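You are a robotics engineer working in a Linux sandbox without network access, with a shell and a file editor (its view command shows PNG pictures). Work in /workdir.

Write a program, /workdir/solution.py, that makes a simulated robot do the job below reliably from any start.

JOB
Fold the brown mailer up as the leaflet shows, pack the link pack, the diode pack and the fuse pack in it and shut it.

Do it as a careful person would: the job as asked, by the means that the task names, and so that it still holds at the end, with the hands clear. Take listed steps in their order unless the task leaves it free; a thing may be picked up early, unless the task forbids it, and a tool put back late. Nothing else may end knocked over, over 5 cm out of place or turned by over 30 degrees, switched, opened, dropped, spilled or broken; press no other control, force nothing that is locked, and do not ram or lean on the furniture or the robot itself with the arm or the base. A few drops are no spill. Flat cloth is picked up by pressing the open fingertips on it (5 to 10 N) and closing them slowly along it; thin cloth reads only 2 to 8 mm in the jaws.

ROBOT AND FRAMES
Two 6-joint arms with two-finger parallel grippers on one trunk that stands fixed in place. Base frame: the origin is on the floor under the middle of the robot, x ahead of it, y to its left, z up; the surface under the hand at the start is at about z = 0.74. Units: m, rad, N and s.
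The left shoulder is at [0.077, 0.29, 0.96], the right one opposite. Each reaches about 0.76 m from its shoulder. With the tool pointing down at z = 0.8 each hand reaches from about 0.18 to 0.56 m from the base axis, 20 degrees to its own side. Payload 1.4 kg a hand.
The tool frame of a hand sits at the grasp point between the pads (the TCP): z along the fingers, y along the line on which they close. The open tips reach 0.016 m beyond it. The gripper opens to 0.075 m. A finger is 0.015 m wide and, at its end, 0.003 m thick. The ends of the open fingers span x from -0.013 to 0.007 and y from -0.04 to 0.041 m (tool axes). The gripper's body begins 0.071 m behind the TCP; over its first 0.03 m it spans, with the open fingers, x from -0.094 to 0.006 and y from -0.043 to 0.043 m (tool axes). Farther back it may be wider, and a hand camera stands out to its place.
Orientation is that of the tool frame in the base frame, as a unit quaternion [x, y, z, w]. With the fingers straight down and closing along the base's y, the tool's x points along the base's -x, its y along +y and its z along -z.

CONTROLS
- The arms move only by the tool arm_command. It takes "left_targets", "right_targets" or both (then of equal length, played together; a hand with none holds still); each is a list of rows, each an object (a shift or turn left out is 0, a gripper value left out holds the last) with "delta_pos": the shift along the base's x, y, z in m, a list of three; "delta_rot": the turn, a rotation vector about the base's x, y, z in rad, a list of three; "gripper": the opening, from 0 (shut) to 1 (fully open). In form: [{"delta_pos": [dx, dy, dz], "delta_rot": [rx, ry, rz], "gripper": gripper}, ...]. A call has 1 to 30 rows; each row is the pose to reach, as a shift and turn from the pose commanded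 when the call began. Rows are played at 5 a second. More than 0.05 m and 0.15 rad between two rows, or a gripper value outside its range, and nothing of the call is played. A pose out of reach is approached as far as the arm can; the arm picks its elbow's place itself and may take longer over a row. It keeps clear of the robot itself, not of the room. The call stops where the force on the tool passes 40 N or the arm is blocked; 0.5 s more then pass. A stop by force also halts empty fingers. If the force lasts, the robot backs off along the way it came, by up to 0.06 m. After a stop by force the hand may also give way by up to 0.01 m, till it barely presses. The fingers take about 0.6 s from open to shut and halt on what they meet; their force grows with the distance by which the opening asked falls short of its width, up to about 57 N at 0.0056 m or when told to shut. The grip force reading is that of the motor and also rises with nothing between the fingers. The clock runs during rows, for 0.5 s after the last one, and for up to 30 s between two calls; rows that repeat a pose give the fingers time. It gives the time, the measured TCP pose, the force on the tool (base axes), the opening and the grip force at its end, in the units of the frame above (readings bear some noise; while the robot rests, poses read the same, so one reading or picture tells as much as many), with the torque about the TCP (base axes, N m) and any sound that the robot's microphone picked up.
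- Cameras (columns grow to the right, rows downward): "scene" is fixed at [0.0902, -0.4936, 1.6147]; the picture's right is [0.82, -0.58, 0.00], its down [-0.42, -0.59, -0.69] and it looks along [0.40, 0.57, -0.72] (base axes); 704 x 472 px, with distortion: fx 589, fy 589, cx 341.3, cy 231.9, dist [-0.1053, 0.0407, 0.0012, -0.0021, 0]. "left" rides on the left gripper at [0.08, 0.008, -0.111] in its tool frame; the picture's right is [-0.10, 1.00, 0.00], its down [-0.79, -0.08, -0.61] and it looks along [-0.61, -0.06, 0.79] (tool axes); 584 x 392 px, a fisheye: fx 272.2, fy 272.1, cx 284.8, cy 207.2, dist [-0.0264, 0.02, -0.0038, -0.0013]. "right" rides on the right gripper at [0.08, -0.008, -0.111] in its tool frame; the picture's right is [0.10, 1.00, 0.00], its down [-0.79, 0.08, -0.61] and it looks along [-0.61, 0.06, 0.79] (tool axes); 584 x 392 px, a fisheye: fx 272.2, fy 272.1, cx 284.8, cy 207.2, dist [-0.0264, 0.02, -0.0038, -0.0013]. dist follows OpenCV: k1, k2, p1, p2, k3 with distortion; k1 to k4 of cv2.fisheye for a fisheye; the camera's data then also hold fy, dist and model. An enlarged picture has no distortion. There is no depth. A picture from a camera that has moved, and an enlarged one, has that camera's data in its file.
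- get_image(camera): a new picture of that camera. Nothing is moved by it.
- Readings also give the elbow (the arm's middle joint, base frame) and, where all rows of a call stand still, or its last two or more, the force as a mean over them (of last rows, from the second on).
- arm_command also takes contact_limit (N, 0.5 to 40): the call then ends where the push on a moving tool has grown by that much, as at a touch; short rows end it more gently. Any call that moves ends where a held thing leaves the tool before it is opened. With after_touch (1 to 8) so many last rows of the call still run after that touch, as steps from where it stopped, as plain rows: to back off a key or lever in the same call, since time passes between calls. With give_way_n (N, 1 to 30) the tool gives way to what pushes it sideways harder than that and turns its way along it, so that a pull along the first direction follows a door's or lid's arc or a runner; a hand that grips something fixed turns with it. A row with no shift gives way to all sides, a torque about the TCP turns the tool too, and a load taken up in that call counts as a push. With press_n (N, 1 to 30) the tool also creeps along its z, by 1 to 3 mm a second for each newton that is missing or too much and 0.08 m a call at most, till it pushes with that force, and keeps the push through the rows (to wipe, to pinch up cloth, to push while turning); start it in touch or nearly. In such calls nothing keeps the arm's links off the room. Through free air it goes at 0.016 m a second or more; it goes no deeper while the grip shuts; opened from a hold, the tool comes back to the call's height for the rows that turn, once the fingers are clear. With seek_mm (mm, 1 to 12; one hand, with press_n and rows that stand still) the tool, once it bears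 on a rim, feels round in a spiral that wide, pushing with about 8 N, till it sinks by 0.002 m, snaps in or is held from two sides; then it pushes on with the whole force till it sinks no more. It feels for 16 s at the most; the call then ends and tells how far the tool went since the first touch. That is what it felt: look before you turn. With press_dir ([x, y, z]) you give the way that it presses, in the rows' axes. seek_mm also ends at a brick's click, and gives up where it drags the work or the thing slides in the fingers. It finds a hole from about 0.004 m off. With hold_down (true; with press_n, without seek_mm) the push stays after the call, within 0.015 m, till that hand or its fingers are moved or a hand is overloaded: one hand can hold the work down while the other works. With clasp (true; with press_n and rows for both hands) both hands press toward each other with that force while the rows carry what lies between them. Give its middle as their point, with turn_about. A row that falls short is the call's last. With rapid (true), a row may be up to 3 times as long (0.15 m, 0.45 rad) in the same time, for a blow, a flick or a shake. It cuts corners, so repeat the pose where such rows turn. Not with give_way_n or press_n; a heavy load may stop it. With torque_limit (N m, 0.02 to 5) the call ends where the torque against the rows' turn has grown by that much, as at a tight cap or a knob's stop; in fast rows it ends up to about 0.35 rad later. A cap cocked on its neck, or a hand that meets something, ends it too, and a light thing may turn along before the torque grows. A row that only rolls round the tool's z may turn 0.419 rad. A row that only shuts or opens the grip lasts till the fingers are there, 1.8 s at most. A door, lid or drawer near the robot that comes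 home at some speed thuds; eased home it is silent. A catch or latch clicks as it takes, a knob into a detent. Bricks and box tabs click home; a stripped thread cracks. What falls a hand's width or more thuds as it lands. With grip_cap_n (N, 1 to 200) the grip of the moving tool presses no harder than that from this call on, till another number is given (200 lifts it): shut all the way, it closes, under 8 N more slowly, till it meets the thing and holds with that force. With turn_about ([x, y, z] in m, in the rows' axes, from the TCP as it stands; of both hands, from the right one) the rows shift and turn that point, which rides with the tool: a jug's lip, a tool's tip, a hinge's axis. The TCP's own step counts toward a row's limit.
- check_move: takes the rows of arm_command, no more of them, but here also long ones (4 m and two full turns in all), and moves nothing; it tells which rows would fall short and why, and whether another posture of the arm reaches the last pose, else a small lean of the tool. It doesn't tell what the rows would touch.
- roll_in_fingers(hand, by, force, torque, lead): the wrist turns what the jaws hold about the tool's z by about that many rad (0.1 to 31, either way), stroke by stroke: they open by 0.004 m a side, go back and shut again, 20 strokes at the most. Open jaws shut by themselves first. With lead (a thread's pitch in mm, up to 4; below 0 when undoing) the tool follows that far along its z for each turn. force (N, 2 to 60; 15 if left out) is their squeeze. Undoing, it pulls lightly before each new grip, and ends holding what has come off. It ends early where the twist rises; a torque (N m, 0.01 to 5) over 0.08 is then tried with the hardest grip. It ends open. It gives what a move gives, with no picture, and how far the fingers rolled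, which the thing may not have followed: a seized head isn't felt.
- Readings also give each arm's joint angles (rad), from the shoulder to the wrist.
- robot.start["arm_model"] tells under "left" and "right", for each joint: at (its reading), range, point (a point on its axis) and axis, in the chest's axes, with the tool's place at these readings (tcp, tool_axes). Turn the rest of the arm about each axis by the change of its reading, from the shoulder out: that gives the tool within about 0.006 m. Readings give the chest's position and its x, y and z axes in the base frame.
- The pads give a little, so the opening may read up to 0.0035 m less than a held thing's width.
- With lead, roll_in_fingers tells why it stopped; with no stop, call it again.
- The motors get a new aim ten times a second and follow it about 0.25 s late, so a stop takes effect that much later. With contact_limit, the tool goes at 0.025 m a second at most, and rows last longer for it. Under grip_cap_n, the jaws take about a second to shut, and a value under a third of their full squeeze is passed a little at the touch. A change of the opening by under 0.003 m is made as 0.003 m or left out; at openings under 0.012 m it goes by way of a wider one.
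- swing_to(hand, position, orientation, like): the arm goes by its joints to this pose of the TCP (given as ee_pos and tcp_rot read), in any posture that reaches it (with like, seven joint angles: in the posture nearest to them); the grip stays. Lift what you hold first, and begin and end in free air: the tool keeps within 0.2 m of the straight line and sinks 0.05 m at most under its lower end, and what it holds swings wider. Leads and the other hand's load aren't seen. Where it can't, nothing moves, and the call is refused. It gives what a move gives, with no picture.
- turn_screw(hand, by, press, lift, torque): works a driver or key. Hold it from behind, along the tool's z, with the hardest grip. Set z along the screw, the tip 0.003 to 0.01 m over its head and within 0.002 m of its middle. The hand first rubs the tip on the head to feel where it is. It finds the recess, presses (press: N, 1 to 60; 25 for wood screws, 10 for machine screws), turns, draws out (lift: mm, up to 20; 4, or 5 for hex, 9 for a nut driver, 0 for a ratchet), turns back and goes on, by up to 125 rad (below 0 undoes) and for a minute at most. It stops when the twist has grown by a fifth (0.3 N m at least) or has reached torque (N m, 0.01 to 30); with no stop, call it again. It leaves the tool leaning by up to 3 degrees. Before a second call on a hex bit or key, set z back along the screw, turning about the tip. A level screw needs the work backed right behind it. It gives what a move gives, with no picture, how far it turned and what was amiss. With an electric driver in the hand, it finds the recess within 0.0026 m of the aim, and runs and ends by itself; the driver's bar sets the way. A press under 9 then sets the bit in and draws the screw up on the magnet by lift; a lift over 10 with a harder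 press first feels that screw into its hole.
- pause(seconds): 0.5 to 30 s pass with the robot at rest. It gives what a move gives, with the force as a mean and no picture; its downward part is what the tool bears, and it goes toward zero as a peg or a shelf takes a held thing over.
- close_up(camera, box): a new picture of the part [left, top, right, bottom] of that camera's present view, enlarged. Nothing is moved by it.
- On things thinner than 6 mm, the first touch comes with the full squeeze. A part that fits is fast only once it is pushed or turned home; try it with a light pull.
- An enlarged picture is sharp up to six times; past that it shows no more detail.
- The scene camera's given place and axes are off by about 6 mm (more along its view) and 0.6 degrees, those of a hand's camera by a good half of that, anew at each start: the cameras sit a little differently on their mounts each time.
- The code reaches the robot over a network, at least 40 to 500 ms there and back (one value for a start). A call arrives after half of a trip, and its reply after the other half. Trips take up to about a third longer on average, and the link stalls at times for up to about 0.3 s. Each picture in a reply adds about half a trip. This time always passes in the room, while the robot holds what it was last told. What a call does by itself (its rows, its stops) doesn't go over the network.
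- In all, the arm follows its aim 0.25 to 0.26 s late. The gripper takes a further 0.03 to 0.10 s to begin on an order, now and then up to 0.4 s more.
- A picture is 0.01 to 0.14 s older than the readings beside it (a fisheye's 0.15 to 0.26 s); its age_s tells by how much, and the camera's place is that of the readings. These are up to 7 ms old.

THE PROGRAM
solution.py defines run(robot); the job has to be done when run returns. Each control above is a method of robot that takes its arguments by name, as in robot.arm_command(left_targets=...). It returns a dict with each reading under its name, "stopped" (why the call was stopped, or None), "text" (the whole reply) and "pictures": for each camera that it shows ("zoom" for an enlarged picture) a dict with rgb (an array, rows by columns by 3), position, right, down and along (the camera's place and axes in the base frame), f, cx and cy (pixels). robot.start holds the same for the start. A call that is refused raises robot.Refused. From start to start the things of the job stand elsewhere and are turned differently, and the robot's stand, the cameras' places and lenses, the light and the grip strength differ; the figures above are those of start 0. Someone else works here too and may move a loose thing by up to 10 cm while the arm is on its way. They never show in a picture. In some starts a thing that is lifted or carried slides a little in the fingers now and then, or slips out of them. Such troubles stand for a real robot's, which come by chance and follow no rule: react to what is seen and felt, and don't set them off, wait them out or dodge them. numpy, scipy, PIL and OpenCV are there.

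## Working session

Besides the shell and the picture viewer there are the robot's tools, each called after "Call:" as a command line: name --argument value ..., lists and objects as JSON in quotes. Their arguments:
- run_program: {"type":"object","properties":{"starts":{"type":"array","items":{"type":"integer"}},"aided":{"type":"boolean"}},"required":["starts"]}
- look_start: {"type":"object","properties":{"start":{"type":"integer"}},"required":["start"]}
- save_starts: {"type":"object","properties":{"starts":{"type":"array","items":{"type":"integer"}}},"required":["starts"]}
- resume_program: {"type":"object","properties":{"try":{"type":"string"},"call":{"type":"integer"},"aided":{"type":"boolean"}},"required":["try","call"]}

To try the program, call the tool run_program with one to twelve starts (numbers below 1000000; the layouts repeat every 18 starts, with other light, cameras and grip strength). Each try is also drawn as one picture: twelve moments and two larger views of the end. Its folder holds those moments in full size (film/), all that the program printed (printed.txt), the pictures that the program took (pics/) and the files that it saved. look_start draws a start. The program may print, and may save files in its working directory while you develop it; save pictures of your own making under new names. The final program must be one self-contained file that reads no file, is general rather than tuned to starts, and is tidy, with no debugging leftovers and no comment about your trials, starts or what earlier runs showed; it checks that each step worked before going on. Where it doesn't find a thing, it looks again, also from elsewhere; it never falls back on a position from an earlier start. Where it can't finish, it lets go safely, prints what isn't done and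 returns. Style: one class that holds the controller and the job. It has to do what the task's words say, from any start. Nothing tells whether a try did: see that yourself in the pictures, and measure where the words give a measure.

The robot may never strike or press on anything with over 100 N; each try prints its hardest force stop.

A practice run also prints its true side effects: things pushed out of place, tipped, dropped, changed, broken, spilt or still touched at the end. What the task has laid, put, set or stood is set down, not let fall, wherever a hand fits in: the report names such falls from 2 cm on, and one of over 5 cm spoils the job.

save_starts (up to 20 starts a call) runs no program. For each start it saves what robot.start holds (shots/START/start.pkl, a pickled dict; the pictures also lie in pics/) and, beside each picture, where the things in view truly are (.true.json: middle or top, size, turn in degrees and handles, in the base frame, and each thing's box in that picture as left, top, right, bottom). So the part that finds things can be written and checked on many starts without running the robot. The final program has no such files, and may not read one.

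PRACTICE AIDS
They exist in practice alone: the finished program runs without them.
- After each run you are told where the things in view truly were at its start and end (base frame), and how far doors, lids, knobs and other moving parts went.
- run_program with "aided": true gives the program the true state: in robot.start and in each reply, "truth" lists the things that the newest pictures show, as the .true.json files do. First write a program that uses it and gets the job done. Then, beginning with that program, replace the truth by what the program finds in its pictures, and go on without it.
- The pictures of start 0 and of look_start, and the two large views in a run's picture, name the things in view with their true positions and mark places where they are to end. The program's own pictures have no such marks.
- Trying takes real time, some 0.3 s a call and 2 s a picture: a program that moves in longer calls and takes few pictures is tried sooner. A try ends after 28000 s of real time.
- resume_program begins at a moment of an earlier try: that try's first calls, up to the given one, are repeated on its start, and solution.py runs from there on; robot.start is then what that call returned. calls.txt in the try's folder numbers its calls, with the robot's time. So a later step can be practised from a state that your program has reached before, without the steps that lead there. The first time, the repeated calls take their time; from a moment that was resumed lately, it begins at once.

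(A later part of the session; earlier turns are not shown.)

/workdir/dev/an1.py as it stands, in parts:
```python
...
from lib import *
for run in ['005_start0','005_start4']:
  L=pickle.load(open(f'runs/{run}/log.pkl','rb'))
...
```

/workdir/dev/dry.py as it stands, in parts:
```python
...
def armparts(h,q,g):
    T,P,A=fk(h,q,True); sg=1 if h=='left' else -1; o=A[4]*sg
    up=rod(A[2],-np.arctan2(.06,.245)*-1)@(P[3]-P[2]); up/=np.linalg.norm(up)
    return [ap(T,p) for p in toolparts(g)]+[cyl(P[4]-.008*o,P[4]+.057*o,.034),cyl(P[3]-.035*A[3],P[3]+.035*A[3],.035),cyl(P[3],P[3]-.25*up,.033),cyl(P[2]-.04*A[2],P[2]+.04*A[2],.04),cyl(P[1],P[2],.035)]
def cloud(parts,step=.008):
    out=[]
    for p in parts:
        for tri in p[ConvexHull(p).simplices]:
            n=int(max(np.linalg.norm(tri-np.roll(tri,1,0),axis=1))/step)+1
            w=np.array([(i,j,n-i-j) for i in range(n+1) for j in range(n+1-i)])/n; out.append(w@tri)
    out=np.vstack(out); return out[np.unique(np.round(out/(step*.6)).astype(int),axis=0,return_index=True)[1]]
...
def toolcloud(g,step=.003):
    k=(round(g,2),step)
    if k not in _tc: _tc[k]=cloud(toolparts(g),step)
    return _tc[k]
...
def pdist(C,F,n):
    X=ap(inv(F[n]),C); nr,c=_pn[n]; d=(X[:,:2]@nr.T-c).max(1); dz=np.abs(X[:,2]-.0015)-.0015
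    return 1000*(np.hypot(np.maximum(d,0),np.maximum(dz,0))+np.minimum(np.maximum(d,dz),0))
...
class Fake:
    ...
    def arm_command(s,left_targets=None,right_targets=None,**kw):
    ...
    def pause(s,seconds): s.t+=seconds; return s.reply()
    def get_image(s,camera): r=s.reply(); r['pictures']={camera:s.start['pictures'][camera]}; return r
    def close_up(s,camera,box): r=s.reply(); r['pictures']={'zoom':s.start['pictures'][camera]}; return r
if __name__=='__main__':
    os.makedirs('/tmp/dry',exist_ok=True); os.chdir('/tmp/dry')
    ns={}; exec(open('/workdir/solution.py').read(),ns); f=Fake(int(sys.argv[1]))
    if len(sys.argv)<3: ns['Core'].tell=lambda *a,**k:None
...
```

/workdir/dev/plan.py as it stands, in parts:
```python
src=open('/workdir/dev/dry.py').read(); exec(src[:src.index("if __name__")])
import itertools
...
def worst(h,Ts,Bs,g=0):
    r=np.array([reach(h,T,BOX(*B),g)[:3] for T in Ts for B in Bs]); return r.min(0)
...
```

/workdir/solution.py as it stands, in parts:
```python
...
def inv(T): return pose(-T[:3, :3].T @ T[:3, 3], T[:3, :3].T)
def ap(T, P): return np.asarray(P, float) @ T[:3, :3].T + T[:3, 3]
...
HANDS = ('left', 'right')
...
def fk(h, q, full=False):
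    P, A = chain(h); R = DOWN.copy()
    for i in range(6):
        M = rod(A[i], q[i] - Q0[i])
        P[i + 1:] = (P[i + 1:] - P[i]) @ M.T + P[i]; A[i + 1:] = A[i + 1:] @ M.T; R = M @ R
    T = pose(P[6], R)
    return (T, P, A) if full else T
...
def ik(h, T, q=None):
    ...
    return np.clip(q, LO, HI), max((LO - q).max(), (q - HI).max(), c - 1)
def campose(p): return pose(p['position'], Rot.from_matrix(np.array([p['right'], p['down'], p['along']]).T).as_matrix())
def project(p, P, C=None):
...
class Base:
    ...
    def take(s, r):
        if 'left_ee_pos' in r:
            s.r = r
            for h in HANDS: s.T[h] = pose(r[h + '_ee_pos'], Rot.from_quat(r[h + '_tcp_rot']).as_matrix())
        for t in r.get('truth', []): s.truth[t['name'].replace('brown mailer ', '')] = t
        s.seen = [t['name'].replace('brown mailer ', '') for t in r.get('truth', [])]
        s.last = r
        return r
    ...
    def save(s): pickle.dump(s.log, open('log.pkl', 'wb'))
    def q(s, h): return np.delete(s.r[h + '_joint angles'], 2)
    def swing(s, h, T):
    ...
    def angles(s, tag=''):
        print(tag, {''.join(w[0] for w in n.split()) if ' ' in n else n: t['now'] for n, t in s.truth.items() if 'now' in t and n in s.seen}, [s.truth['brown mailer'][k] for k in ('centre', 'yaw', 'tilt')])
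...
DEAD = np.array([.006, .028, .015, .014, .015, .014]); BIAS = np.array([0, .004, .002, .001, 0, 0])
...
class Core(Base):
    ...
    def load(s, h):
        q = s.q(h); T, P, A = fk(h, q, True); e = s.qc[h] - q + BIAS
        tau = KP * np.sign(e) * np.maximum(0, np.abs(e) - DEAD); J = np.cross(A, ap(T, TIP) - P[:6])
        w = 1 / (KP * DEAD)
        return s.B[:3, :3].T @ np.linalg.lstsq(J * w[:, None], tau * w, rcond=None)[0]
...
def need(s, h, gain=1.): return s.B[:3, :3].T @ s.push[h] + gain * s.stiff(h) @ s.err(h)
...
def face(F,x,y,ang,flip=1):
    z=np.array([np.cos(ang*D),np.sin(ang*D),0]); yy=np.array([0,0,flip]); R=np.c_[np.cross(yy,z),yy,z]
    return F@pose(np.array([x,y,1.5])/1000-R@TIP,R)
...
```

```bash
mkdir -p /workdir/src; cd /workdir/src; cat > a_geometry.py <<'E'
"""Folds the brown mailer, packs the link, diode and fuse packs in it and shuts it.

Lengths are in metres and angles in degrees, joint angles in radians. The mailer's frame lies on the table under the
middle of its floor, with x toward the lid and y to the left. Hand poses in it are written as for the left hand and
are mirrored for the right one, so y always points to the hand's own side.
"""
import re

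import cv2
import numpy as np
from scipy.ndimage import map_coordinates
from scipy.spatial.transform import Rotation

DEG = np.pi / 180
X, Y, Z = np.eye(3)
TABLE = 0.74
LEFT, RIGHT = HANDS = ('left', 'right')
SIGN = {LEFT: 1, RIGHT: -1}
OTHER = {LEFT: RIGHT, RIGHT: LEFT}
MIRROR = np.diag([1., -1, 1, 1])

# The arms: joint ranges, servo stiffness, friction band, backlash and sag under load, from shoulder to wrist.
HOME = np.array([0, 0, np.pi / 2, np.pi / 2, np.pi / 2, 0])
LOWEST = np.array([-2.583, -1.5359, .0349, -1.5359, .0349, -2.0595])
HIGHEST = np.array([3.019, 2.0595, 3.0543, 1.5359, 3.1067, 2.0595])
SERVO = np.array([80., 80, 80, 10, 10, 10])
FRICTION = np.array([.006, .028, .015, .014, .015, .014])
BIAS = np.array([0, .004, .002, .001, 0, 0])
BACKLASH = np.array([.0033, .0012, 0, .002, .0014, .0008])
SAG = np.array([0, .0009, .001, .008, .005, 0])
DOWN = np.diag([-1., 1, -1])
TIP = np.array([.001, 0, .016])
JAWS = .075


def turn(axis, degrees):
    """Rotation matrix about a unit axis."""
    cross = np.array([[0, -axis[2], axis[1]], [axis[2], 0, -axis[0]], [-axis[1], axis[0], 0]])
    return np.eye(3) + np.sin(degrees * DEG) * cross + (1 - np.cos(degrees * DEG)) * cross @ cross


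def from_vector(vector):
    return Rotation.from_rotvec(vector).as_matrix()


def to_vector(matrix):
    return Rotation.from_matrix(matrix).as_rotvec()


def unit(vectors):
    return vectors / (np.linalg.norm(vectors, axis=-1, keepdims=True) + 1e-12)


def pose(position, rotation=np.eye(3)):
    T = np.eye(4)
    T[:3, :3], T[:3, 3] = rotation, position
    return T


def on_table(x, y, yaw):
    return pose([x, y, TABLE], turn(Z, yaw))


def place_of(T):
    """x, y and yaw of a frame that lies on the table."""
    return np.array([T[0, 3], T[1, 3], np.arctan2(T[1, 0], T[0, 0]) / DEG])


def invert(T):
    return pose(-T[:3, :3].T @ T[:3, 3], T[:3, :3].T)


def apply(T, points):
    return np.asarray(points, float) @ T[:3, :3].T + T[:3, 3]


def blend(A, B, share):
    rotation = from_vector(share * to_vector(B[:3, :3] @ A[:3, :3].T)) @ A[:3, :3]
    return pose(A[:3, 3] + share * (B[:3, 3] - A[:3, 3]), rotation)


def steps_between(A, B, step, angle):
    """How many steps of the given length and angle (rad) lead from A to B."""
    return max(np.linalg.norm(B[:3, 3] - A[:3, 3]) / step, np.linalg.norm(to_vector(B[:3, :3] @ A[:3, :3].T)) / angle)


def shifted(T, x=0., y=0., z=0.):
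    return pose([x, y, z]) @ T


def backed(T, distance):
    return T @ pose([0, 0, -distance])


def sided(hand, T):
    return T if hand == LEFT else MIRROR @ T @ MIRROR


def forward(hand, joints):
    """Tool pose, points on the joints' axes and those axes, in the base frame."""
    k = SIGN[hand]
    points = np.array([[.06, 0, -.0409], [.08, 0, 0], [.08, 0, .264], [.325, 0, .324], [.3645, 0, .25],
                       [.325, 0, .2146], [.281, 0, .0837]]) + [0, .3 * k, .96]
    axes = np.array([-k * Z, Y, Y, Y, k * X, k * Z])
    rotation = DOWN
    for i in range(6):
        R = turn(axes[i], (joints[i] - HOME[i]) / DEG)
        points[i + 1:] = (points[i + 1:] - points[i]) @ R.T + points[i]
        axes[i + 1:] = axes[i + 1:] @ R.T
        rotation = R @ rotation
    return pose(points[6], rotation), points[:6], axes


def inverse(hand, T):
    """Joint angles for a tool pose, and the margin to their limits (below zero: out of reach)."""
    k = SIGN[hand]
    wrist = apply(T, [-.044, 0, -.1663]) - [.06, .3 * k, .96]
    azimuth = np.arctan2(wrist[1], wrist[0])
    R = turn(Z, -azimuth / DEG) @ T[:3, :3] @ DOWN
    pitch = np.arctan2(R[0, 2], R[2, 2])
    out, up = np.hypot(wrist[0], wrist[1]) + .074 * np.sin(pitch) - .02, wrist[2] + .074 * np.cos(pitch)
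    upper, lower = .264, np.hypot(.245, .06)
    stretch = (out ** 2 + up ** 2 - upper ** 2 - lower ** 2) / (2 * upper * lower)
    bend = np.arccos(np.clip(stretch, -1, 1))
    shoulder = np.arctan2(out, up) - np.arctan2(lower * np.sin(bend), upper + lower * np.cos(bend))
    elbow = bend + np.arctan2(.06, .245)
    joints = np.array([-k * azimuth, shoulder, elbow, pitch - shoulder - elbow + np.pi,
                       np.pi / 2 - k * np.arcsin(np.clip(R[1, 2], -1, 1)), k * np.arctan2(R[1, 0], R[1, 1])])
    return np.clip(joints, LOWEST, HIGHEST), min((joints - LOWEST).min(), (HIGHEST - joints).min(), 1 - stretch)


def sag(T, points, axes):
    """How far the arm's own weight bends each joint."""
    masses = [(1.2, (points[1] + points[2]) / 2, 2), (1., (points[2] + points[3]) / 2, 3), (.4, points[3], 3),
              (.4, points[4], 4), (.35, points[5], 5), (.5, apply(T, [-.044, 0, -.09]), 6)]
    torque = np.zeros(6)
    for mass, centre, carriers in masses:
        torque[:carriers] -= 9.81 * mass * np.cross(axes, centre - points)[:carriers, 2]
    return SAG * torque


def finger_tip(side, gap):
    """The tip of one finger in the tool frame."""
    return TIP + side * gap / 2 * Y


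def upright(point, yaw=0., lean_x=0., lean_y=0., at=TIP):
    """Tool pose with the tool point `at` on `point` and the fingers leaning toward x and y."""
    R = from_vector(np.array([lean_y, -lean_x, 0]) * DEG) @ turn(Z, yaw) @ DOWN
    return pose(point - R @ at, R)


def astride(point, lean_x, lean_y, at=TIP):
    """Like upright, with the jaws closing square to x."""
    R = turn(X, lean_y) @ turn(Y, -lean_x) @ DOWN
    return pose(point - R @ at, R)


def face_grip(frame, x, y, heading):
    """Tool pose that holds a panel by its faces, with the tips at x, y of the flat blank."""
    along = turn(Z, heading) @ X
    R = np.c_[np.cross(-Z, along), -Z, along]
    return frame @ pose([x, y, CARD / 2] - R @ TIP, R)


def finger_points(gap, sides=(1, -1)):
    """Points on the fingers' faces in the tool frame."""
    z = np.linspace(.016, -.052, 35)
    levels = [-.052, -.035, -.01, .016]
    back, thick = np.interp(z, levels, [-.085, -.05, -.027, -.005]), np.interp(z, levels, [.026, .018, .007, .003])
    return np.vstack([np.c_[.007 + u * (back - .007), side * (gap / 2 + v * thick), z]
                      for side in sides for u in np.linspace(0, 1, 5) for v in (0, 1)])


def build_panels():
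    """The blank's panels: parent, a point on the crease, the crease's direction and the outline."""
    def both(half):
        return half + [(x, -y) for x, y in half[::-1]]

    ear = [(59.5, 100), (119, 100), (117.5, 126), (103, 152.5), (64, 152.5), (59.5, 148)]
    wing = [(123, 92), (223, 92), (204, 147), (168, 147), (145, 131), (130, 115), (124, 100)]
    tuck = [(288.5, 67.5), (285.8, 77.5), (278.5, 84.8), (268.5, 87.5), (230.5, 87.5)]
    panels = {'floor': (None, (0, 0), Z, both([(56.5, 103), (-56.5, 103)])),
              'front': ('floor', (-56.5, 0), Y, both([(-56.5, 100), (-121.5, 100)])),
              'back': ('floor', (56.5, 0), -Y, both([(121.8, 100), (56.5, 100)])),
              'lid': ('back', (121.8, 0), -Y, both([(230.5, 92), (121.8, 92)])),
              'tuck': ('lid', (230.5, 0), -Y, both(tuck))}
    for hand, k in SIGN.items():
        for name, parent, crease, outline in (
                ('front ear', 'front', 100, [(-x, y) for x, y in ear[::-1]]),
                ('back ear', 'back', 100, ear),
                ('outer', 'floor', 103.2, [(-57.5, 103.2), (57.5, 103.2), (57.5, 168.3), (-57.5, 168.3)]),
                ('top', f'{hand} outer', 168.3, [(-54, 168.3), (54, 168.3), (54, 175), (-54, 175)]),
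                ('inner', f'{hand} top', 175, [(-54, 175), (54, 175), (51, 237.5), (-51, 237.5)]),
                ('wing', 'lid', 92, wing)):
            panels[f'{hand} {name}'] = (parent, (0, k * crease), k * X, [(x, k * y) for x, y in outline[::k]])
    return {name: (parent, np.r_[np.array(point) / 1000, CARD / 2], axis, np.array(outline) / 1000)
            for name, (parent, point, axis, outline) in panels.items()}


CARD = .003
PANELS = build_panels()
CREASES = list(PANELS)[1:]


def panel_frames(angles):
    """Where each panel is, in the mailer's frame, with its creases bent by these angles."""
    frames = {None: np.eye(4)}
    for name, (parent, point, axis, _) in PANELS.items():
        R = turn(axis, angles.get(name, 0))
        frames[name] = frames[parent] @ pose(point - R @ point, R)
    return frames


def panel(name, **angles):
    """Frame of one panel of the left half; angles name its creases without the side."""
    def full(short):
        short = short.replace('_', ' ')
        return short if short in PANELS else f'left {short}'

    return panel_frames({full(crease): angle for crease, angle in angles.items()})[full(name)]


def within(outline, points):
    """Which points lie inside a convex, anticlockwise outline."""
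    edges = np.roll(outline, -1, 0) - outline
    normals = np.c_[edges[:, 1], -edges[:, 0]]
    return (points[:, :2] @ normals.T <= (outline * normals).sum(1)).all(1)


def against(T, frame, name, gap=0., sides=(1, -1)):
    """Moves a tool pose along a panel's normal until the fingers just touch its outer face."""
    points = apply(invert(frame) @ T, finger_points(gap, sides))
    return pose(-frame[:3, 2] * points[within(PANELS[name][3], points), 2].max()) @ T


E
cat > b_vision.py <<'E'
def project(lens, camera, points):
    """Pixels of base-frame points in a fisheye camera."""
    local = apply(invert(camera), points)
    radius = np.linalg.norm(local[..., :2], axis=-1, keepdims=True) + 1e-12
    angle = np.arctan2(radius, local[..., 2:])
    bent = np.minimum(angle, 1.5)
    bent = angle * (1 + sum(k * bent ** (2 * i + 2) for i, k in enumerate(lens['dist'])))
    return local[..., :2] / radius * bent * [lens['f'], lens['fy']] + [lens['cx'], lens['cy']]


def sample(image, pixels, outside=0.):
    return map_coordinates(image, [pixels[..., 1], pixels[..., 0]], order=1, cval=outside)


def outline_points(outline, spacing=.005):
    """Points along an outline, clear of its corners, with the edge's direction at each."""
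    points, directions = [], []
    for a, b in zip(outline, np.roll(outline, -1, 0)):
        length = np.linalg.norm(b - a)
        count = int((length - .006) / spacing)
        for along in .003 + (np.arange(count) + .5) / max(count, 1) * (length - .006):
            points.append([*(a + (b - a) * along / length), 0])
            directions.append([*((b - a) / length), 0])
    return np.array(points), np.array(directions)


def plain_edges(outline):
    """Outline points of a panel without those at the thumb notch and the locking tabs."""
    points, directions = outline_points(outline)
    keep = np.ones(len(points), bool)
    for x, y, radius in ((.1215, 0, .014), (.0295, .2375, .011)):
        keep &= np.linalg.norm(np.abs(points[:, :2]) - [x, y], axis=1) > radius
    return points[keep], directions[keep]


EDGES = {name: plain_edges(outline) for name, (*_, outline) in PANELS.items()}


def first_hit(frames, eye, points):
    """Distance from the eye, toward each point, to the nearest panel."""
    rays, nearest = unit(points - eye), np.full(len(points), np.inf)
    for name, (*_, outline) in PANELS.items():
        start, along = apply(invert(frames[name]), eye), rays @ frames[name][:3, :3]
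        depth = (CARD / 2 - start[2]) / (along[:, 2] + 1e-12)
        hit = (depth > 0) & within(outline, start + along * depth[:, None])
        nearest[hit] = np.minimum(nearest, depth)[hit]
    return nearest


def silhouette(frames, eye):
    """Points on the mailer's silhouette, the outward direction across the view and the panel of each."""
    points, across, owners = [], [], []
    for index, (name, (local, directions)) in enumerate(EDGES.items()):
        F = frames[name]
        here = apply(F, local + CARD * Z * (apply(invert(F), eye)[2] > CARD / 2))
        outward = unit(np.cross(directions @ F[:3, :3].T, here - eye))
        facing = (outward * (np.cross(directions, Z) @ F[:3, :3].T)).sum(1)
        keep = np.abs(facing) > .12
        points.append(here[keep])
        across.append((outward * np.sign(facing)[:, None])[keep])
        owners.append(np.full(keep.sum(), index))
    points, across, owners = np.vstack(points), np.vstack(across), np.concatenate(owners)
    free = np.isinf(first_hit(frames, eye, np.vstack([points + d * across for d in (.002, .006)]))).reshape(2, -1)
    return points[free.all(0)], across[free.all(0)], owners[free.all(0)]


def find_edges(view, camera, points, across, reach):
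    """Looks across each silhouette point for the step from brown to grey.

    Returns how many pixels out it lies, pixels per metre, whether it was found and whether it could be seen.
    """
    pixels = project(view['lens'], camera, points)
    stride = project(view['lens'], camera, points + .001 * across) - pixels
    offsets = np.arange(-reach - 2, reach + 2.01, .5)
    line = pixels[:, None] + offsets[:, None] * unit(stride)[:, None]
    warmth, hidden = sample(view['warmth'], line), sample(view['hidden'], line, 1.) > 0
    fall = (warmth[:, :-4] - warmth[:, 4:]) * ~(hidden[:, :-4] | hidden[:, 4:])
    offsets, rows = offsets[2:-2], np.arange(len(points))
    best = np.argmax(fall * np.exp(-.5 * (offsets / reach) ** 2), 1)
    found = (fall[rows, best] > .18 * view['brown']) & (best > 0) & (best < len(offsets) - 1)
    best = np.clip(best, 1, len(offsets) - 2)
    a, b, c = (fall[rows, best + i] for i in (-1, 0, 1))
    out = offsets[best] + .25 * np.clip((a - c) / np.minimum(a - 2 * b + c, -1e-6), -2, 2)
    middle = hidden.shape[1] // 2
    return out, 1000 * np.linalg.norm(stride, axis=1), found, ~hidden[:, middle - 6:middle + 7].any(1)


def carried_by(crease):
    """For each panel, whether bending this crease moves it."""
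    def follows(name):
        return name is not None and (name == crease or follows(PANELS[name][0]))

    return np.array([follows(name) for name in PANELS])


CARRIED = {crease: carried_by(crease) for crease in CREASES}

# Layout of the vector that the picture fit estimates: the mailer's place, its creases, and for each arm the errors
# of its joint readings and of its camera's mount.
PLACE, BENDS = slice(0, 3), slice(3, 3 + len(CREASES))
ARM = {LEFT: slice(BENDS.stop, BENDS.stop + 12), RIGHT: slice(BENDS.stop + 12, BENDS.stop + 24)}
UNKNOWNS = BENDS.stop + 24


def camera_of(view, errors):
    """The camera's true pose for given errors of the arm, with the joints' points and axes."""
    T, points, axes = forward(view['hand'], view['joints'] + errors[:6])
    return T @ view['mount'] @ pose(errors[6:9], from_vector(errors[9:])), points, axes


def edge_terms(view, state, play, reach):
    """One picture's edge errors in pixels and their derivatives by the state and by the joints' play."""
    camera, joints, axes = camera_of(view, state[ARM[view['hand']]] + np.r_[play, np.zeros(6)])
    base = on_table(*state[PLACE])
    frames = {name: base @ F for name, F in panel_frames(dict(zip(CREASES, state[BENDS]))).items()}
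    points, across, owners = silhouette(frames, camera[:3, 3])
    out, scale, found, seen = find_edges(view, camera, points, across, reach)

    def swing(axis, point):
        return np.cross(points - point, across) @ axis

    slopes = np.zeros((len(points), UNKNOWNS))
    slopes[:, PLACE] = np.c_[across[:, :2], DEG * swing(Z, base[:3, 3])]
    for column, name in enumerate(CREASES, BENDS.start):
        F, (_, point, axis, _) = frames[name], PANELS[name]
        slopes[:, column] = DEG * swing(F[:3, :3] @ axis, apply(F, point)) * CARRIED[name][owners]
    by_joint = -np.array([swing(axis, point) for axis, point in zip(axes, joints)]).T
    slopes[:, ARM[view['hand']]] = np.c_[by_joint, -across @ camera[:3, :3], -swing(camera[:3, :3], camera[:3, 3])]
    return out, scale[:, None] * slopes, scale[:, None] * by_joint, found, seen, owners


def fit(views, start, spread, reaches):
    """Fits the state to the pictures, with ever shorter edge searches; spread says how far off start may be.

    Returns the state, its uncertainty, and for each picture and panel how many edge points agree and are in sight.
    """
    count = len(views)
    start, weight = np.r_[start, np.zeros(6 * count)], np.r_[spread, np.full(6 * count, .0015)] ** -2.
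    state = start.copy()
    for reach in reaches:
        terms = [edge_terms(view, state, state[UNKNOWNS + 6 * i:][:6], reach) for i, view in enumerate(views)]
        errors, found = (np.concatenate([term[i] for term in terms]) for i in (0, 3))
        slopes = np.vstack([np.c_[term[1], np.kron(np.eye(count)[i], term[2])] for i, term in enumerate(terms)])
        step = np.zeros(len(state))
        for _ in range(4):
            trust = found / (1 + ((errors - slopes @ step) / (reach / 4)) ** 2) / max(1.5, reach / 2) ** 2
            normal = slopes.T @ (trust[:, None] * slopes) + np.diag(weight)
            step = np.linalg.solve(normal, slopes.T @ (trust * errors) - weight * (state - start))
        state += step
    agree = np.array([np.bincount(owners, hit & seen & (np.abs(out) < 2), len(PANELS))
                      for out, _, _, hit, seen, owners in terms])
    in_sight = np.array([np.bincount(owners, seen, len(PANELS)) for *_, seen, owners in terms])
    return state[:UNKNOWNS], np.sqrt(np.diag(np.linalg.inv(normal)))[:UNKNOWNS], agree, in_sight


CELL = .004
GRID = np.stack([*np.meshgrid(np.arange(.05, .85, CELL), np.arange(-.55, .65, CELL), indexing='ij')], -1)


def from_above(view, state, image, height=0., outside=0.):
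    """A picture's values on a grid over the table."""
    camera = camera_of(view, state[ARM[view['hand']]])[0]
    points = np.dstack([GRID, np.full(GRID.shape[:2], TABLE + height)])
    return sample(image, project(view['lens'], camera, points), outside)


def stamp(outlines, yaw, half):
    """A square grid of so many cells to each side, with the outlines turned by yaw and filled."""
    image = np.zeros((2 * half + 1, 2 * half + 1), np.uint8)
    for outline in outlines:
        cells = outline @ turn(Z, yaw)[:2, :2].T / CELL + half
        cv2.fillConvexPoly(image, np.round(cells[:, ::-1] * 16).astype(np.int32), 1, shift=4)
    return image.astype(np.float32)


def find_blank(views, state):
    """Rough place of the flat blank: where its outline covers most brown and least else."""
    votes = sum(from_above(view, state, (1 - view['hidden']) * np.sign(view['warmth'] - .62 * view['brown']))
                for view in views) / len(views)
    best = (-np.inf, None)
    for yaw in range(-180, 180, 4):
        shape = stamp([outline for *_, outline in PANELS.values()], yaw, 78)
        score = cv2.filter2D(votes.astype(np.float32), -1, shape, borderType=cv2.BORDER_CONSTANT)
        cell = np.unravel_index(score.argmax(), score.shape)
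        best = max(best, (score[cell], (*GRID[cell], yaw)))
    return best[1]


def prepare(picture):
    """Blurred colours, how brown each pixel is, and which pixels the black grippers and the lens rim hide."""
    colours = cv2.GaussianBlur(picture['rgb'].astype(np.float32), (0, 0), .7)
    light, warmth = colours.mean(2), colours[..., 0] - colours[..., 2]
    brown = np.percentile(warmth, 95)
    dark = (light < .42 * np.percentile(light, 75)) & (warmth < .3 * brown)
    dark = cv2.morphologyEx(dark.astype(np.uint8), cv2.MORPH_OPEN, np.ones((4, 4)))
    hidden = cv2.dilate(dark, np.ones((7, 7))).astype(np.float32)
    return dict(colours=colours, warmth=warmth, brown=brown, hidden=hidden,
                lens={key: picture[key] for key in ('f', 'fy', 'cx', 'cy', 'dist')})


E
cat > c_control.py <<'E'
class Job:
    """The controller of both arms and the job's steps. A step that fails raises RuntimeError."""

    def __init__(self, robot):
        self.robot, self.reading = robot, robot.start
        self.state = np.zeros(UNKNOWNS)
        self.frame = on_table(0, 0, 0)
        self.mount = {}
        for hand in HANDS:
            picture = robot.start['pictures'][hand]
            axes = Rotation.from_matrix(np.c_[picture['right'], picture['down'], picture['along']]).as_matrix()
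            self.mount[hand] = invert(self.read_pose(hand)) @ pose(picture['position'], axes)
        self.heading = {hand: np.zeros(6) for hand in HANDS}
        self.forget_aims()

    # ------------------------------------------------------------------ controller

    def forget_aims(self):
        """Takes the arms to be aimed at where they are, as after a stop."""
        self.command = {hand: self.read_pose(hand) for hand in HANDS}
        self.servo_aim = {hand: self.read_joints(hand) for hand in HANDS}
        self.aim = {hand: self.true_joints(hand) for hand in HANDS}
        self.wrench = {hand: np.zeros(6) for hand in HANDS}

    def read_pose(self, hand):
        return pose(self.reading[f'{hand}_ee_pos'], Rotation.from_quat(self.reading[f'{hand}_tcp_rot']).as_matrix())

    def read_joints(self, hand):
        return np.delete(self.reading[f'{hand}_joint angles'], 2)

    def gap(self, hand):
        return self.reading[f'{hand}_grip_width']

    def offsets(self, hand):
        return self.state[ARM[hand]][:6]

    def true_joints(self, hand):
        """The joint readings, corrected for their offsets, sag and backlash."""
        joints = self.read_joints(hand)
        slack = BACKLASH * np.tanh((self.servo_aim[hand] - joints) / .004)
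        return joints + self.offsets(hand) + sag(*forward(hand, joints)) - slack

    def local(self, hand, joints):
        """The tool pose at these joint angles, in the mailer's frame as that hand sees it."""
        return sided(hand, invert(self.frame) @ forward(hand, joints)[0])

    def aimed(self, hand):
        return self.local(hand, self.aim[hand])

    def tip(self, hand, at=TIP):
        return apply(self.local(hand, self.true_joints(hand)), at)

    def own_axes(self, hand):
        """Turns a vector from the hand's view of the mailer's frame into the base frame."""
        return self.frame[:3, :3] * [1, SIGN[hand], 1]

    def needed_force(self, hand):
        """The push that would bring the fingertips to where they are aimed."""
        T, points, axes = forward(hand, self.aim[hand])
        levers = np.cross(axes, apply(T, TIP) - points) @ self.own_axes(hand)
        lag = apply(self.aimed(hand), TIP) - self.tip(hand)
        return self.wrench[hand][:3] @ self.own_axes(hand) + np.linalg.solve(levers.T @ (levers / SERVO[:, None]), lag)

    def servo_pose(self, hand, joints, wrench):
        """The pose to command so that the soft arm comes to these joint angles while it pushes with this wrench."""
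        T, points, axes = forward(hand, joints)
        self.heading[hand] = np.clip(self.heading[hand] + (joints - self.aim[hand]) / .002, -1, 1)
        torque = np.cross(axes, apply(T, TIP) - points) @ wrench[:3] + axes @ wrench[3:]
        lead = (FRICTION + BACKLASH) * self.heading[hand] - BIAS + torque / SERVO - sag(T, points, axes)
        self.aim[hand], self.wrench[hand] = joints, wrench
        self.servo_aim[hand] = np.clip(joints - self.offsets(hand) + lead, LOWEST + .01, HIGHEST - .01)
        return forward(hand, self.servo_aim[hand])[0]

    def waypoint(self, hand, key):
        """Base-frame pose, joint angles, jaw opening and wrench of a key; see move."""
        T, gap, push = (*key, None, None)[:3] if isinstance(key, tuple) else (key, None, None)
        T = self.frame @ sided(hand, T)
        joints, margin = inverse(hand, T)
        if margin <= 0:
            raise RuntimeError(f'the {hand} hand cannot reach that far')
        if push is None:
            return T, joints, gap, None
        force, torque = np.r_[push, 0, 0, 0][:6].reshape(2, 3) @ self.own_axes(hand).T
        return T, joints, gap, np.r_[force, SIGN[hand] * torque]

    def move(self, keys, step=.012, angle=.08, hold=0, by_joints=False, **options):
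        """Moves each hand in `keys` through its list of keys; both lists are played together.

        A key is a pose, or a tuple of pose, jaw opening and push (a force at the tips, perhaps with a torque); what
        is left out stays as it was. step and angle (rad) bound each row, and hold repeats the last row.
        """
        paths = {hand: [self.waypoint(hand, key) for key in (path if isinstance(path, list) else [path])]
                 for hand, path in keys.items()}
        rows = []
        for goals in zip(*paths.values()):
            legs, count = {}, 1
            for hand, (T, joints, gap, wrench) in zip(paths, goals):
                here, before = forward(hand, self.aim[hand])[0], self.wrench[hand]
                change = np.zeros(6) if wrench is None else wrench - before
                count = max(count, steps_between(here, T, step, angle), np.linalg.norm(change[:3]) / 4)
                legs[hand] = (here @ pose(TIP), T @ pose(TIP), self.aim[hand], joints, before, change, gap)
            for share in np.linspace(0, 1, int(np.ceil(count - 1e-6)) + 1)[1:]:
                rows.append({})
                for hand, (A, B, first, last, before, change, gap) in legs.items():
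                    joints, margin = inverse(hand, blend(A, B, share) @ pose(-TIP))
                    if by_joints or margin < 0:
                        joints = first + share * (last - first)
                    rows[-1][hand] = (self.servo_pose(hand, joints, before + share * change), gap)
        self.play(rows + rows[-1:] * hold, options)

    def travel(self, keys, **options):
        """A quick move through free air."""
        self.move(keys, step=.04, angle=.13, by_joints=True, **options)

    def play(self, rows, options):
        """Sends rows of commanded poses and jaw openings, in as many calls as they need."""
        interruptions = 0
        while rows:
            last, sent, done = dict(self.command), [], 0
            while done < len(rows) and len(sent) < 30:
                size = max(steps_between(last[hand], T, .049, .149) for hand, (T, _) in rows[done].items())
                share = 1 / max(1, np.ceil(size))
                last.update({hand: blend(last[hand], T, share) for hand, (T, _) in rows[done].items()})
                sent.append((done, {hand: self.row(hand, last[hand], gap) for hand, (_, gap) in rows[done].items()}))
                done += int(share == 1)
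            targets = {f'{hand}_targets': [row[hand] for _, row in sent] for hand in rows[0]}
            self.reading = self.robot.arm_command(**targets, **options)
            stop = self.reading['stopped'] or next((key for key in self.reading if 'out of reach' in key), None)
            if not stop:
                self.command, rows = last, rows[done:]
                continue
            interruptions += 1
            if 'left the tool' not in stop or self.carrying or interruptions > 4:
                self.forget_aims()
                raise RuntimeError(stop)
            # Card that slides off a fingertip ends the call and slackens both arms: take up the aims again.
            self.command = {hand: self.read_pose(hand) for hand in HANDS}
            for hand in set(HANDS) - set(rows[0]):
                self.play([{hand: (last[hand], None)}], {})
            row = re.search(r'row (\d+)', stop)
            rows = rows[sent[min(int(row[1]), len(sent)) - 1 if row else -1][0]:]

    carrying = False

    def row(self, hand, T, gap):
        start = self.command[hand]
        row = dict(delta_pos=(T[:3, 3] - start[:3, 3]).tolist(),
                   delta_rot=to_vector(T[:3, :3] @ start[:3, :3].T).tolist())
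        return row if gap is None else dict(row, gripper=min(1., float(gap) / JAWS))

    def wait(self, seconds):
        self.reading = self.robot.pause(seconds=seconds)

    # ------------------------------------------------------------------ seeing

    def view(self, hand):
        """A new picture of a hand's camera, with what is needed to place it."""
        reply = self.robot.get_image(camera=hand)
        if f'{hand}_ee_pos' in reply:
            self.reading = reply
        return dict(prepare(reply['pictures'][hand]), hand=hand, mount=self.mount[hand],
                    joints=self.true_joints(hand) - self.offsets(hand))

    def survey(self):
        """Finds the flat blank and calibrates both arms on it from several sides."""
        spread = np.r_[.03, .03, 6, np.full(len(CREASES), .5), np.tile(np.repeat([.04, .04, .004, .007], 3), 2)]
        for _ in range(3):
            self.frame, views = on_table(0, .045, 0), []
            for x, y, z, *turned in SURVEY:
                self.travel({hand: (upright([x, y, z], *turned), 0) for hand in HANDS}, hold=2)
                views += [self.view(hand) for hand in HANDS]
            start = np.zeros(UNKNOWNS)
            start[PLACE] = find_blank(views, start)
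            state, _, agree, in_sight = fit(views, start, spread, (40, 32, 24, 16, 10, 6, 4, 3, 3))
            if (agree.sum(1) > .6 * in_sight.sum(1)).all():
                for hand in HANDS:
                    self.aim[hand] = self.aim[hand] + state[ARM[hand]][:6] - self.offsets(hand)
                self.state, self.frame = state, on_table(*state[PLACE])
                return views
        raise RuntimeError('the flat blank was not found')

E
cat > /tmp/sv.py <<'E'
SURVEY = [(.29, .16, .16, 5, 30, -5), (.37, .175, .09, 60, 40, 10), (.41, .175, .07, 90, -15, 10), (.34, .075, .1, 20, -25, -30),
          (.42, .165, .09, -100, -10, -40), (.41, .135, .08, -100, 35, -25), (.33, .15, .13, -20, 15, -10)]
import time,pickle
def run(robot):
    t0=time.time()
    class Dbg(Job):
        n=0
        def view(s,h):
            reply=s.robot.get_image(camera=h); s.reading=reply
            v=dict(hand=h,mount=s.mount[h],joints=s.true_joints(h)-s.offsets(h))
            s.n+=1; pickle.dump(dict(v,picture=reply['pictures'][h],truth=reply.get('truth')),open(f'v{s.n:03d}.pkl','wb'))
            return dict(prepare(reply['pictures'][h]),**v)
    j=Dbg(robot); j.survey(); print(np.round(j.state,4).tolist()); print(j.reading['t'],'wall',t0,time.time()-t0)
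E
cd /workdir; cat src/a_geometry.py src/b_vision.py src/c_control.py /tmp/sv.py > solution.py
cat > /tmp/t1.py <<'E'
import sys,glob,pickle,time
exec(open('/workdir/solution.py').read())
np.set_printoptions(precision=4,suppress=True,linewidth=200)
for run in('005_start0','005_start4'):
    views=[]
    for h in HANDS:
      for f in sorted(glob.glob(f'/workdir/runs/{run}/{h}[0-9]*.pkl'))[:7]:
        p=pickle.load(open(f,'rb')); r=p['read']; q=np.delete(r[h+'_joint angles'],2); qc=inverse(h,p['cmd'][h])[0]
        M=invert(pose(r[h+'_ee_pos'],Rotation.from_quat(r[h+'_tcp_rot']).as_matrix()))@pose(p['position'],Rotation.from_matrix(np.c_[p['right'],p['down'],p['along']]).as_matrix())
        views.append(dict(prepare(p),hand=h,mount=M,joints=q+sag(*forward(h,q))-BACKLASH*np.tanh((qc-q)/.004)))
    t=time.time(); start=np.zeros(UNKNOWNS); start[PLACE]=find_blank(views,start); print(start[PLACE],time.time()-t,[t for t in p['truth'] if t['name']=='brown mailer'])
    spread = np.r_[.03, .03, 6, np.full(len(CREASES), .5), np.tile(np.repeat([.04, .04, .004, .007], 3), 2)]
    s,sd,a,v=fit(views,start,spread,(40, 32, 24, 16, 10, 6, 4, 3, 3)); print(time.time()-t); print(s[PLACE],s[BENDS].round(1),s[ARM[LEFT]],s[ARM[RIGHT]],a.sum(1),v.sum(1),sep='\n')
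E
python3 /tmp/t1.py; cat dev/cal_0.py dev/cal_4.py
```

```text
[ 0.418  0.058 -8.   ] 0.3694448471069336 [{'name': 'brown mailer', 'centre': [0.42, 0.045, 0.741], 'size': [0.206, 0.113, 0.003], 'yaw': -96.0, 'tilt': 0, 'foot_top_z': [0.74, 0.743]}]
1.1611223220825195
[ 0.4149  0.0448 -6.0346]
[ 0.9 -0.3 -0.2 -0.1  0.3 -0.3 -0.1  0.1  0.2  0.   0.3 -0.3 -0.   0.1  0.2  0.3]
[-0.0109 -0.0107  0.0057  0.0041 -0.0289 -0.0524 -0.003  -0.0011  0.0017 -0.0082 -0.0062 -0.0012]
[-0.0042  0.0008 -0.0076  0.0228  0.0032 -0.0224  0.0008  0.0003  0.0028 -0.0009  0.0011 -0.0005]
[155. 178. 164.  65. 120. 160. 124. 124. 165. 165. 125. 162. 160. 111.]
[161. 178. 164.  73. 123. 160. 125. 127. 165. 165. 128. 162. 160. 111.]
[  0.338   0.026 -24.   ] 0.35536861419677734 [{'name': 'brown mailer', 'centre': [0.346, 0.033, 0.741], 'size': [0.206, 0.113, 0.003], 'yaw': -117.0, 'tilt': 0, 'foot_top_z': [0.74, 0.743]}]
1.144928216934204
[  0.3426   0.0384 -25.9222]
[ 0.4  0.1 -0.2 -0.  -0.  -0.3 -0.1  0.   0.1 -0.1 -0.1 -0.   0.1  0.1  0.1  0.4]
[-0.0147 -0.0069  0.0004  0.014   0.0012 -0.0946  0.0016  0.0028 -0.0009 -0.007  -0.0005  0.0025]
[ 0.0367  0.002  -0.0195 -0.0144  0.0503 -0.0248  0.0062 -0.0015 -0.0078 -0.0017 -0.0051 -0.0078]
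[112. 144. 134. 135. 146. 176. 147. 103. 134. 169. 185. 178. 178. 156.]
[113. 144. 135. 136. 146. 178. 148. 103. 135. 169. 185. 178. 179. 158.]
def begin(robot):
    s=Core(robot)
    s.B=s.boxpose()@pose([-.0029,-.0006,0])
    s.off={'left':np.array([-0.0112, -0.0121, 0.0047, 0.0009, -0.0279, -0.0542]),'right':np.array([-0.0047, -0.0032, -0.0054, 0.0194, 0.0073, -0.0238])}
    return s
def begin(robot):
    s=Core(robot)
    s.B=s.boxpose()@pose([-.0022,.0014,0],rv([0,0,.0129]))
    s.off={'left':np.array([-0.0091,0.0033,-0.016,0.0196,0.0032,-0.0947]),'right':np.array([0.0321,-0.006,-0.009,-0.0191,0.0542,-0.0242])}
    return s
```

```bash
cd /workdir; cat > dev/dry2.py <<'E'
"""dry2.py START [x y yaw] : runs solution.py on a fake robot and checks clearances"""
src=open('/workdir/dev/dry.py').read(); exec(src[:src.index("if __name__")])
SHORT={'front':'fw','back':'bw','lid':'lid','tuck':'tuck'}
for h in HANDS:
    for a,b in {'front ear':'fe','back ear':'be','outer':'ow','top':'wt','inner':'iw','wing':'lw'}.items(): SHORT[f'{h} {a}']=h[0]+b
class Fake2(Fake):
    def __init__(s,n,quiet=False): Fake.__init__(s,n); s.warn=[]; s.step=''; s.quiet=quiet; s.calls=0; s.trace=[]
    def say(s,kind,val,txt=''):
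        s.warn.append((s.step,kind,val))
        if not s.quiet: print(f'  !! {s.step} call {s.calls} {kind} {val:.3g} {txt}')
    def goto(s,h,T):
        s.qc[h],e=ik(h,T,s.qc[h]); s.q[h]=np.clip(s.q[h],s.qc[h]+BIAS-DEAD,s.qc[h]+BIAS+DEAD); w=s.worst
        c=np.vstack(armparts(h,s.qc[h],s.g[h])[:-2]); w['deck '+h]=min(w.get('deck '+h,99),1000*np.maximum(c[:,0]-.16,c[:,2]-.87).min()); w['limit '+h]=min(w.get('limit '+h,9),-e)
    def check(s): s.worst['gap']=min(s.worst.get('gap',999),1000*gap(s.qc['left'],s.qc['right'],s.g['left'],s.g['right']))
    def arm_command(s,**kw):
        s.worst={}; s.calls+=1; r=Fake.arm_command(s,**kw)
        for k,v in s.worst.items():
            if v<{'deck':5,'limit':.02,'gap':30}[k.split()[0]]: s.say(k,v)
        return r
    def look(s,j,aims,ang=None,held=()):
        """aims: list of (hand, joints, opening)"""
        w={}
        def low(k,v,i):
            if v<w.get(k,(999,))[0]: w[k]=(v,i)
        F=frames({SHORT[k]:v for k,v in ang.items()}) if ang is not None else None; s.trace.append((s.step,j.frame.copy(),aims))
        for i,(h,q,g) in enumerate(aims):
            parts=armparts(h,q,g); low('table '+h,1000*(np.vstack(parts[4:-2])[32:,2].min()-.74)-12,i); low('elbow '+h,2.7-q[2],i)
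            if h=='left': low('wall',1000*(.385+j.frame[1,3]-np.vstack(parts)[:,1].max()),i)
            if F and not s.quiet:
                L=toolcloud(g,.006); C=ap(inv(j.frame),np.vstack([ap(fk(h,q),L[L[:,2]<-.016]),cloud(parts[-5:-2],.015)]))
                for n in PANELS: low(f'near {h} {n}',pdist(C,F,n).min()-4,i)
        for k,(v,i) in w.items():
            if v<0: s.say(k,v,f'row {i}/{len(aims)}')
if __name__=='__main__':
    os.makedirs('/tmp/dry',exist_ok=True); os.chdir('/tmp/dry')
    ns={}; exec(open('/workdir/solution.py').read(),ns); f=Fake2(int(sys.argv[1])); f.args=[float(a) for a in sys.argv[2:]]; ns['run'](f); print('dry ok t',round(f.t),'calls',f.calls)
E
cat > /tmp/t2.py <<'E'
src=open('/workdir/dev/dry2.py').read(); exec(src[:src.index('if __name__==\'__main__\':\n    os.makedirs')])
ns={}; exec(open('/workdir/solution.py').read(),ns)
for n in range(18):
    f=Fake2(n); j=ns['Job'](f); j.frame=ns['on_table'](0,.045,0); f.step=str(n); mx=0
    for x,y,z,*t in ns['SURVEY']:
        j.travel({h:(ns['upright']([x,y,z],*t),0) for h in HANDS},hold=2); f.look(j,[(h,j.aim[h],0) for h in HANDS])
    print(n,f.t,end='; ')
E
python3 /tmp/t2.py
```

```text
0 23.799999999999965; 1 22.999999999999964; 2 23.799999999999965; 3 22.999999999999964; 4 22.999999999999964; 5 22.999999999999964; 6 23.599999999999966; 7 23.599999999999966; 8 23.999999999999964; 9 23.799999999999965; 10 22.999999999999964; 11 23.799999999999965; 12 22.999999999999964; 13 22.999999999999964; 14 23.999999999999964; 15 22.999999999999964; 16 22.999999999999964; 17 22.999999999999964; 
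```

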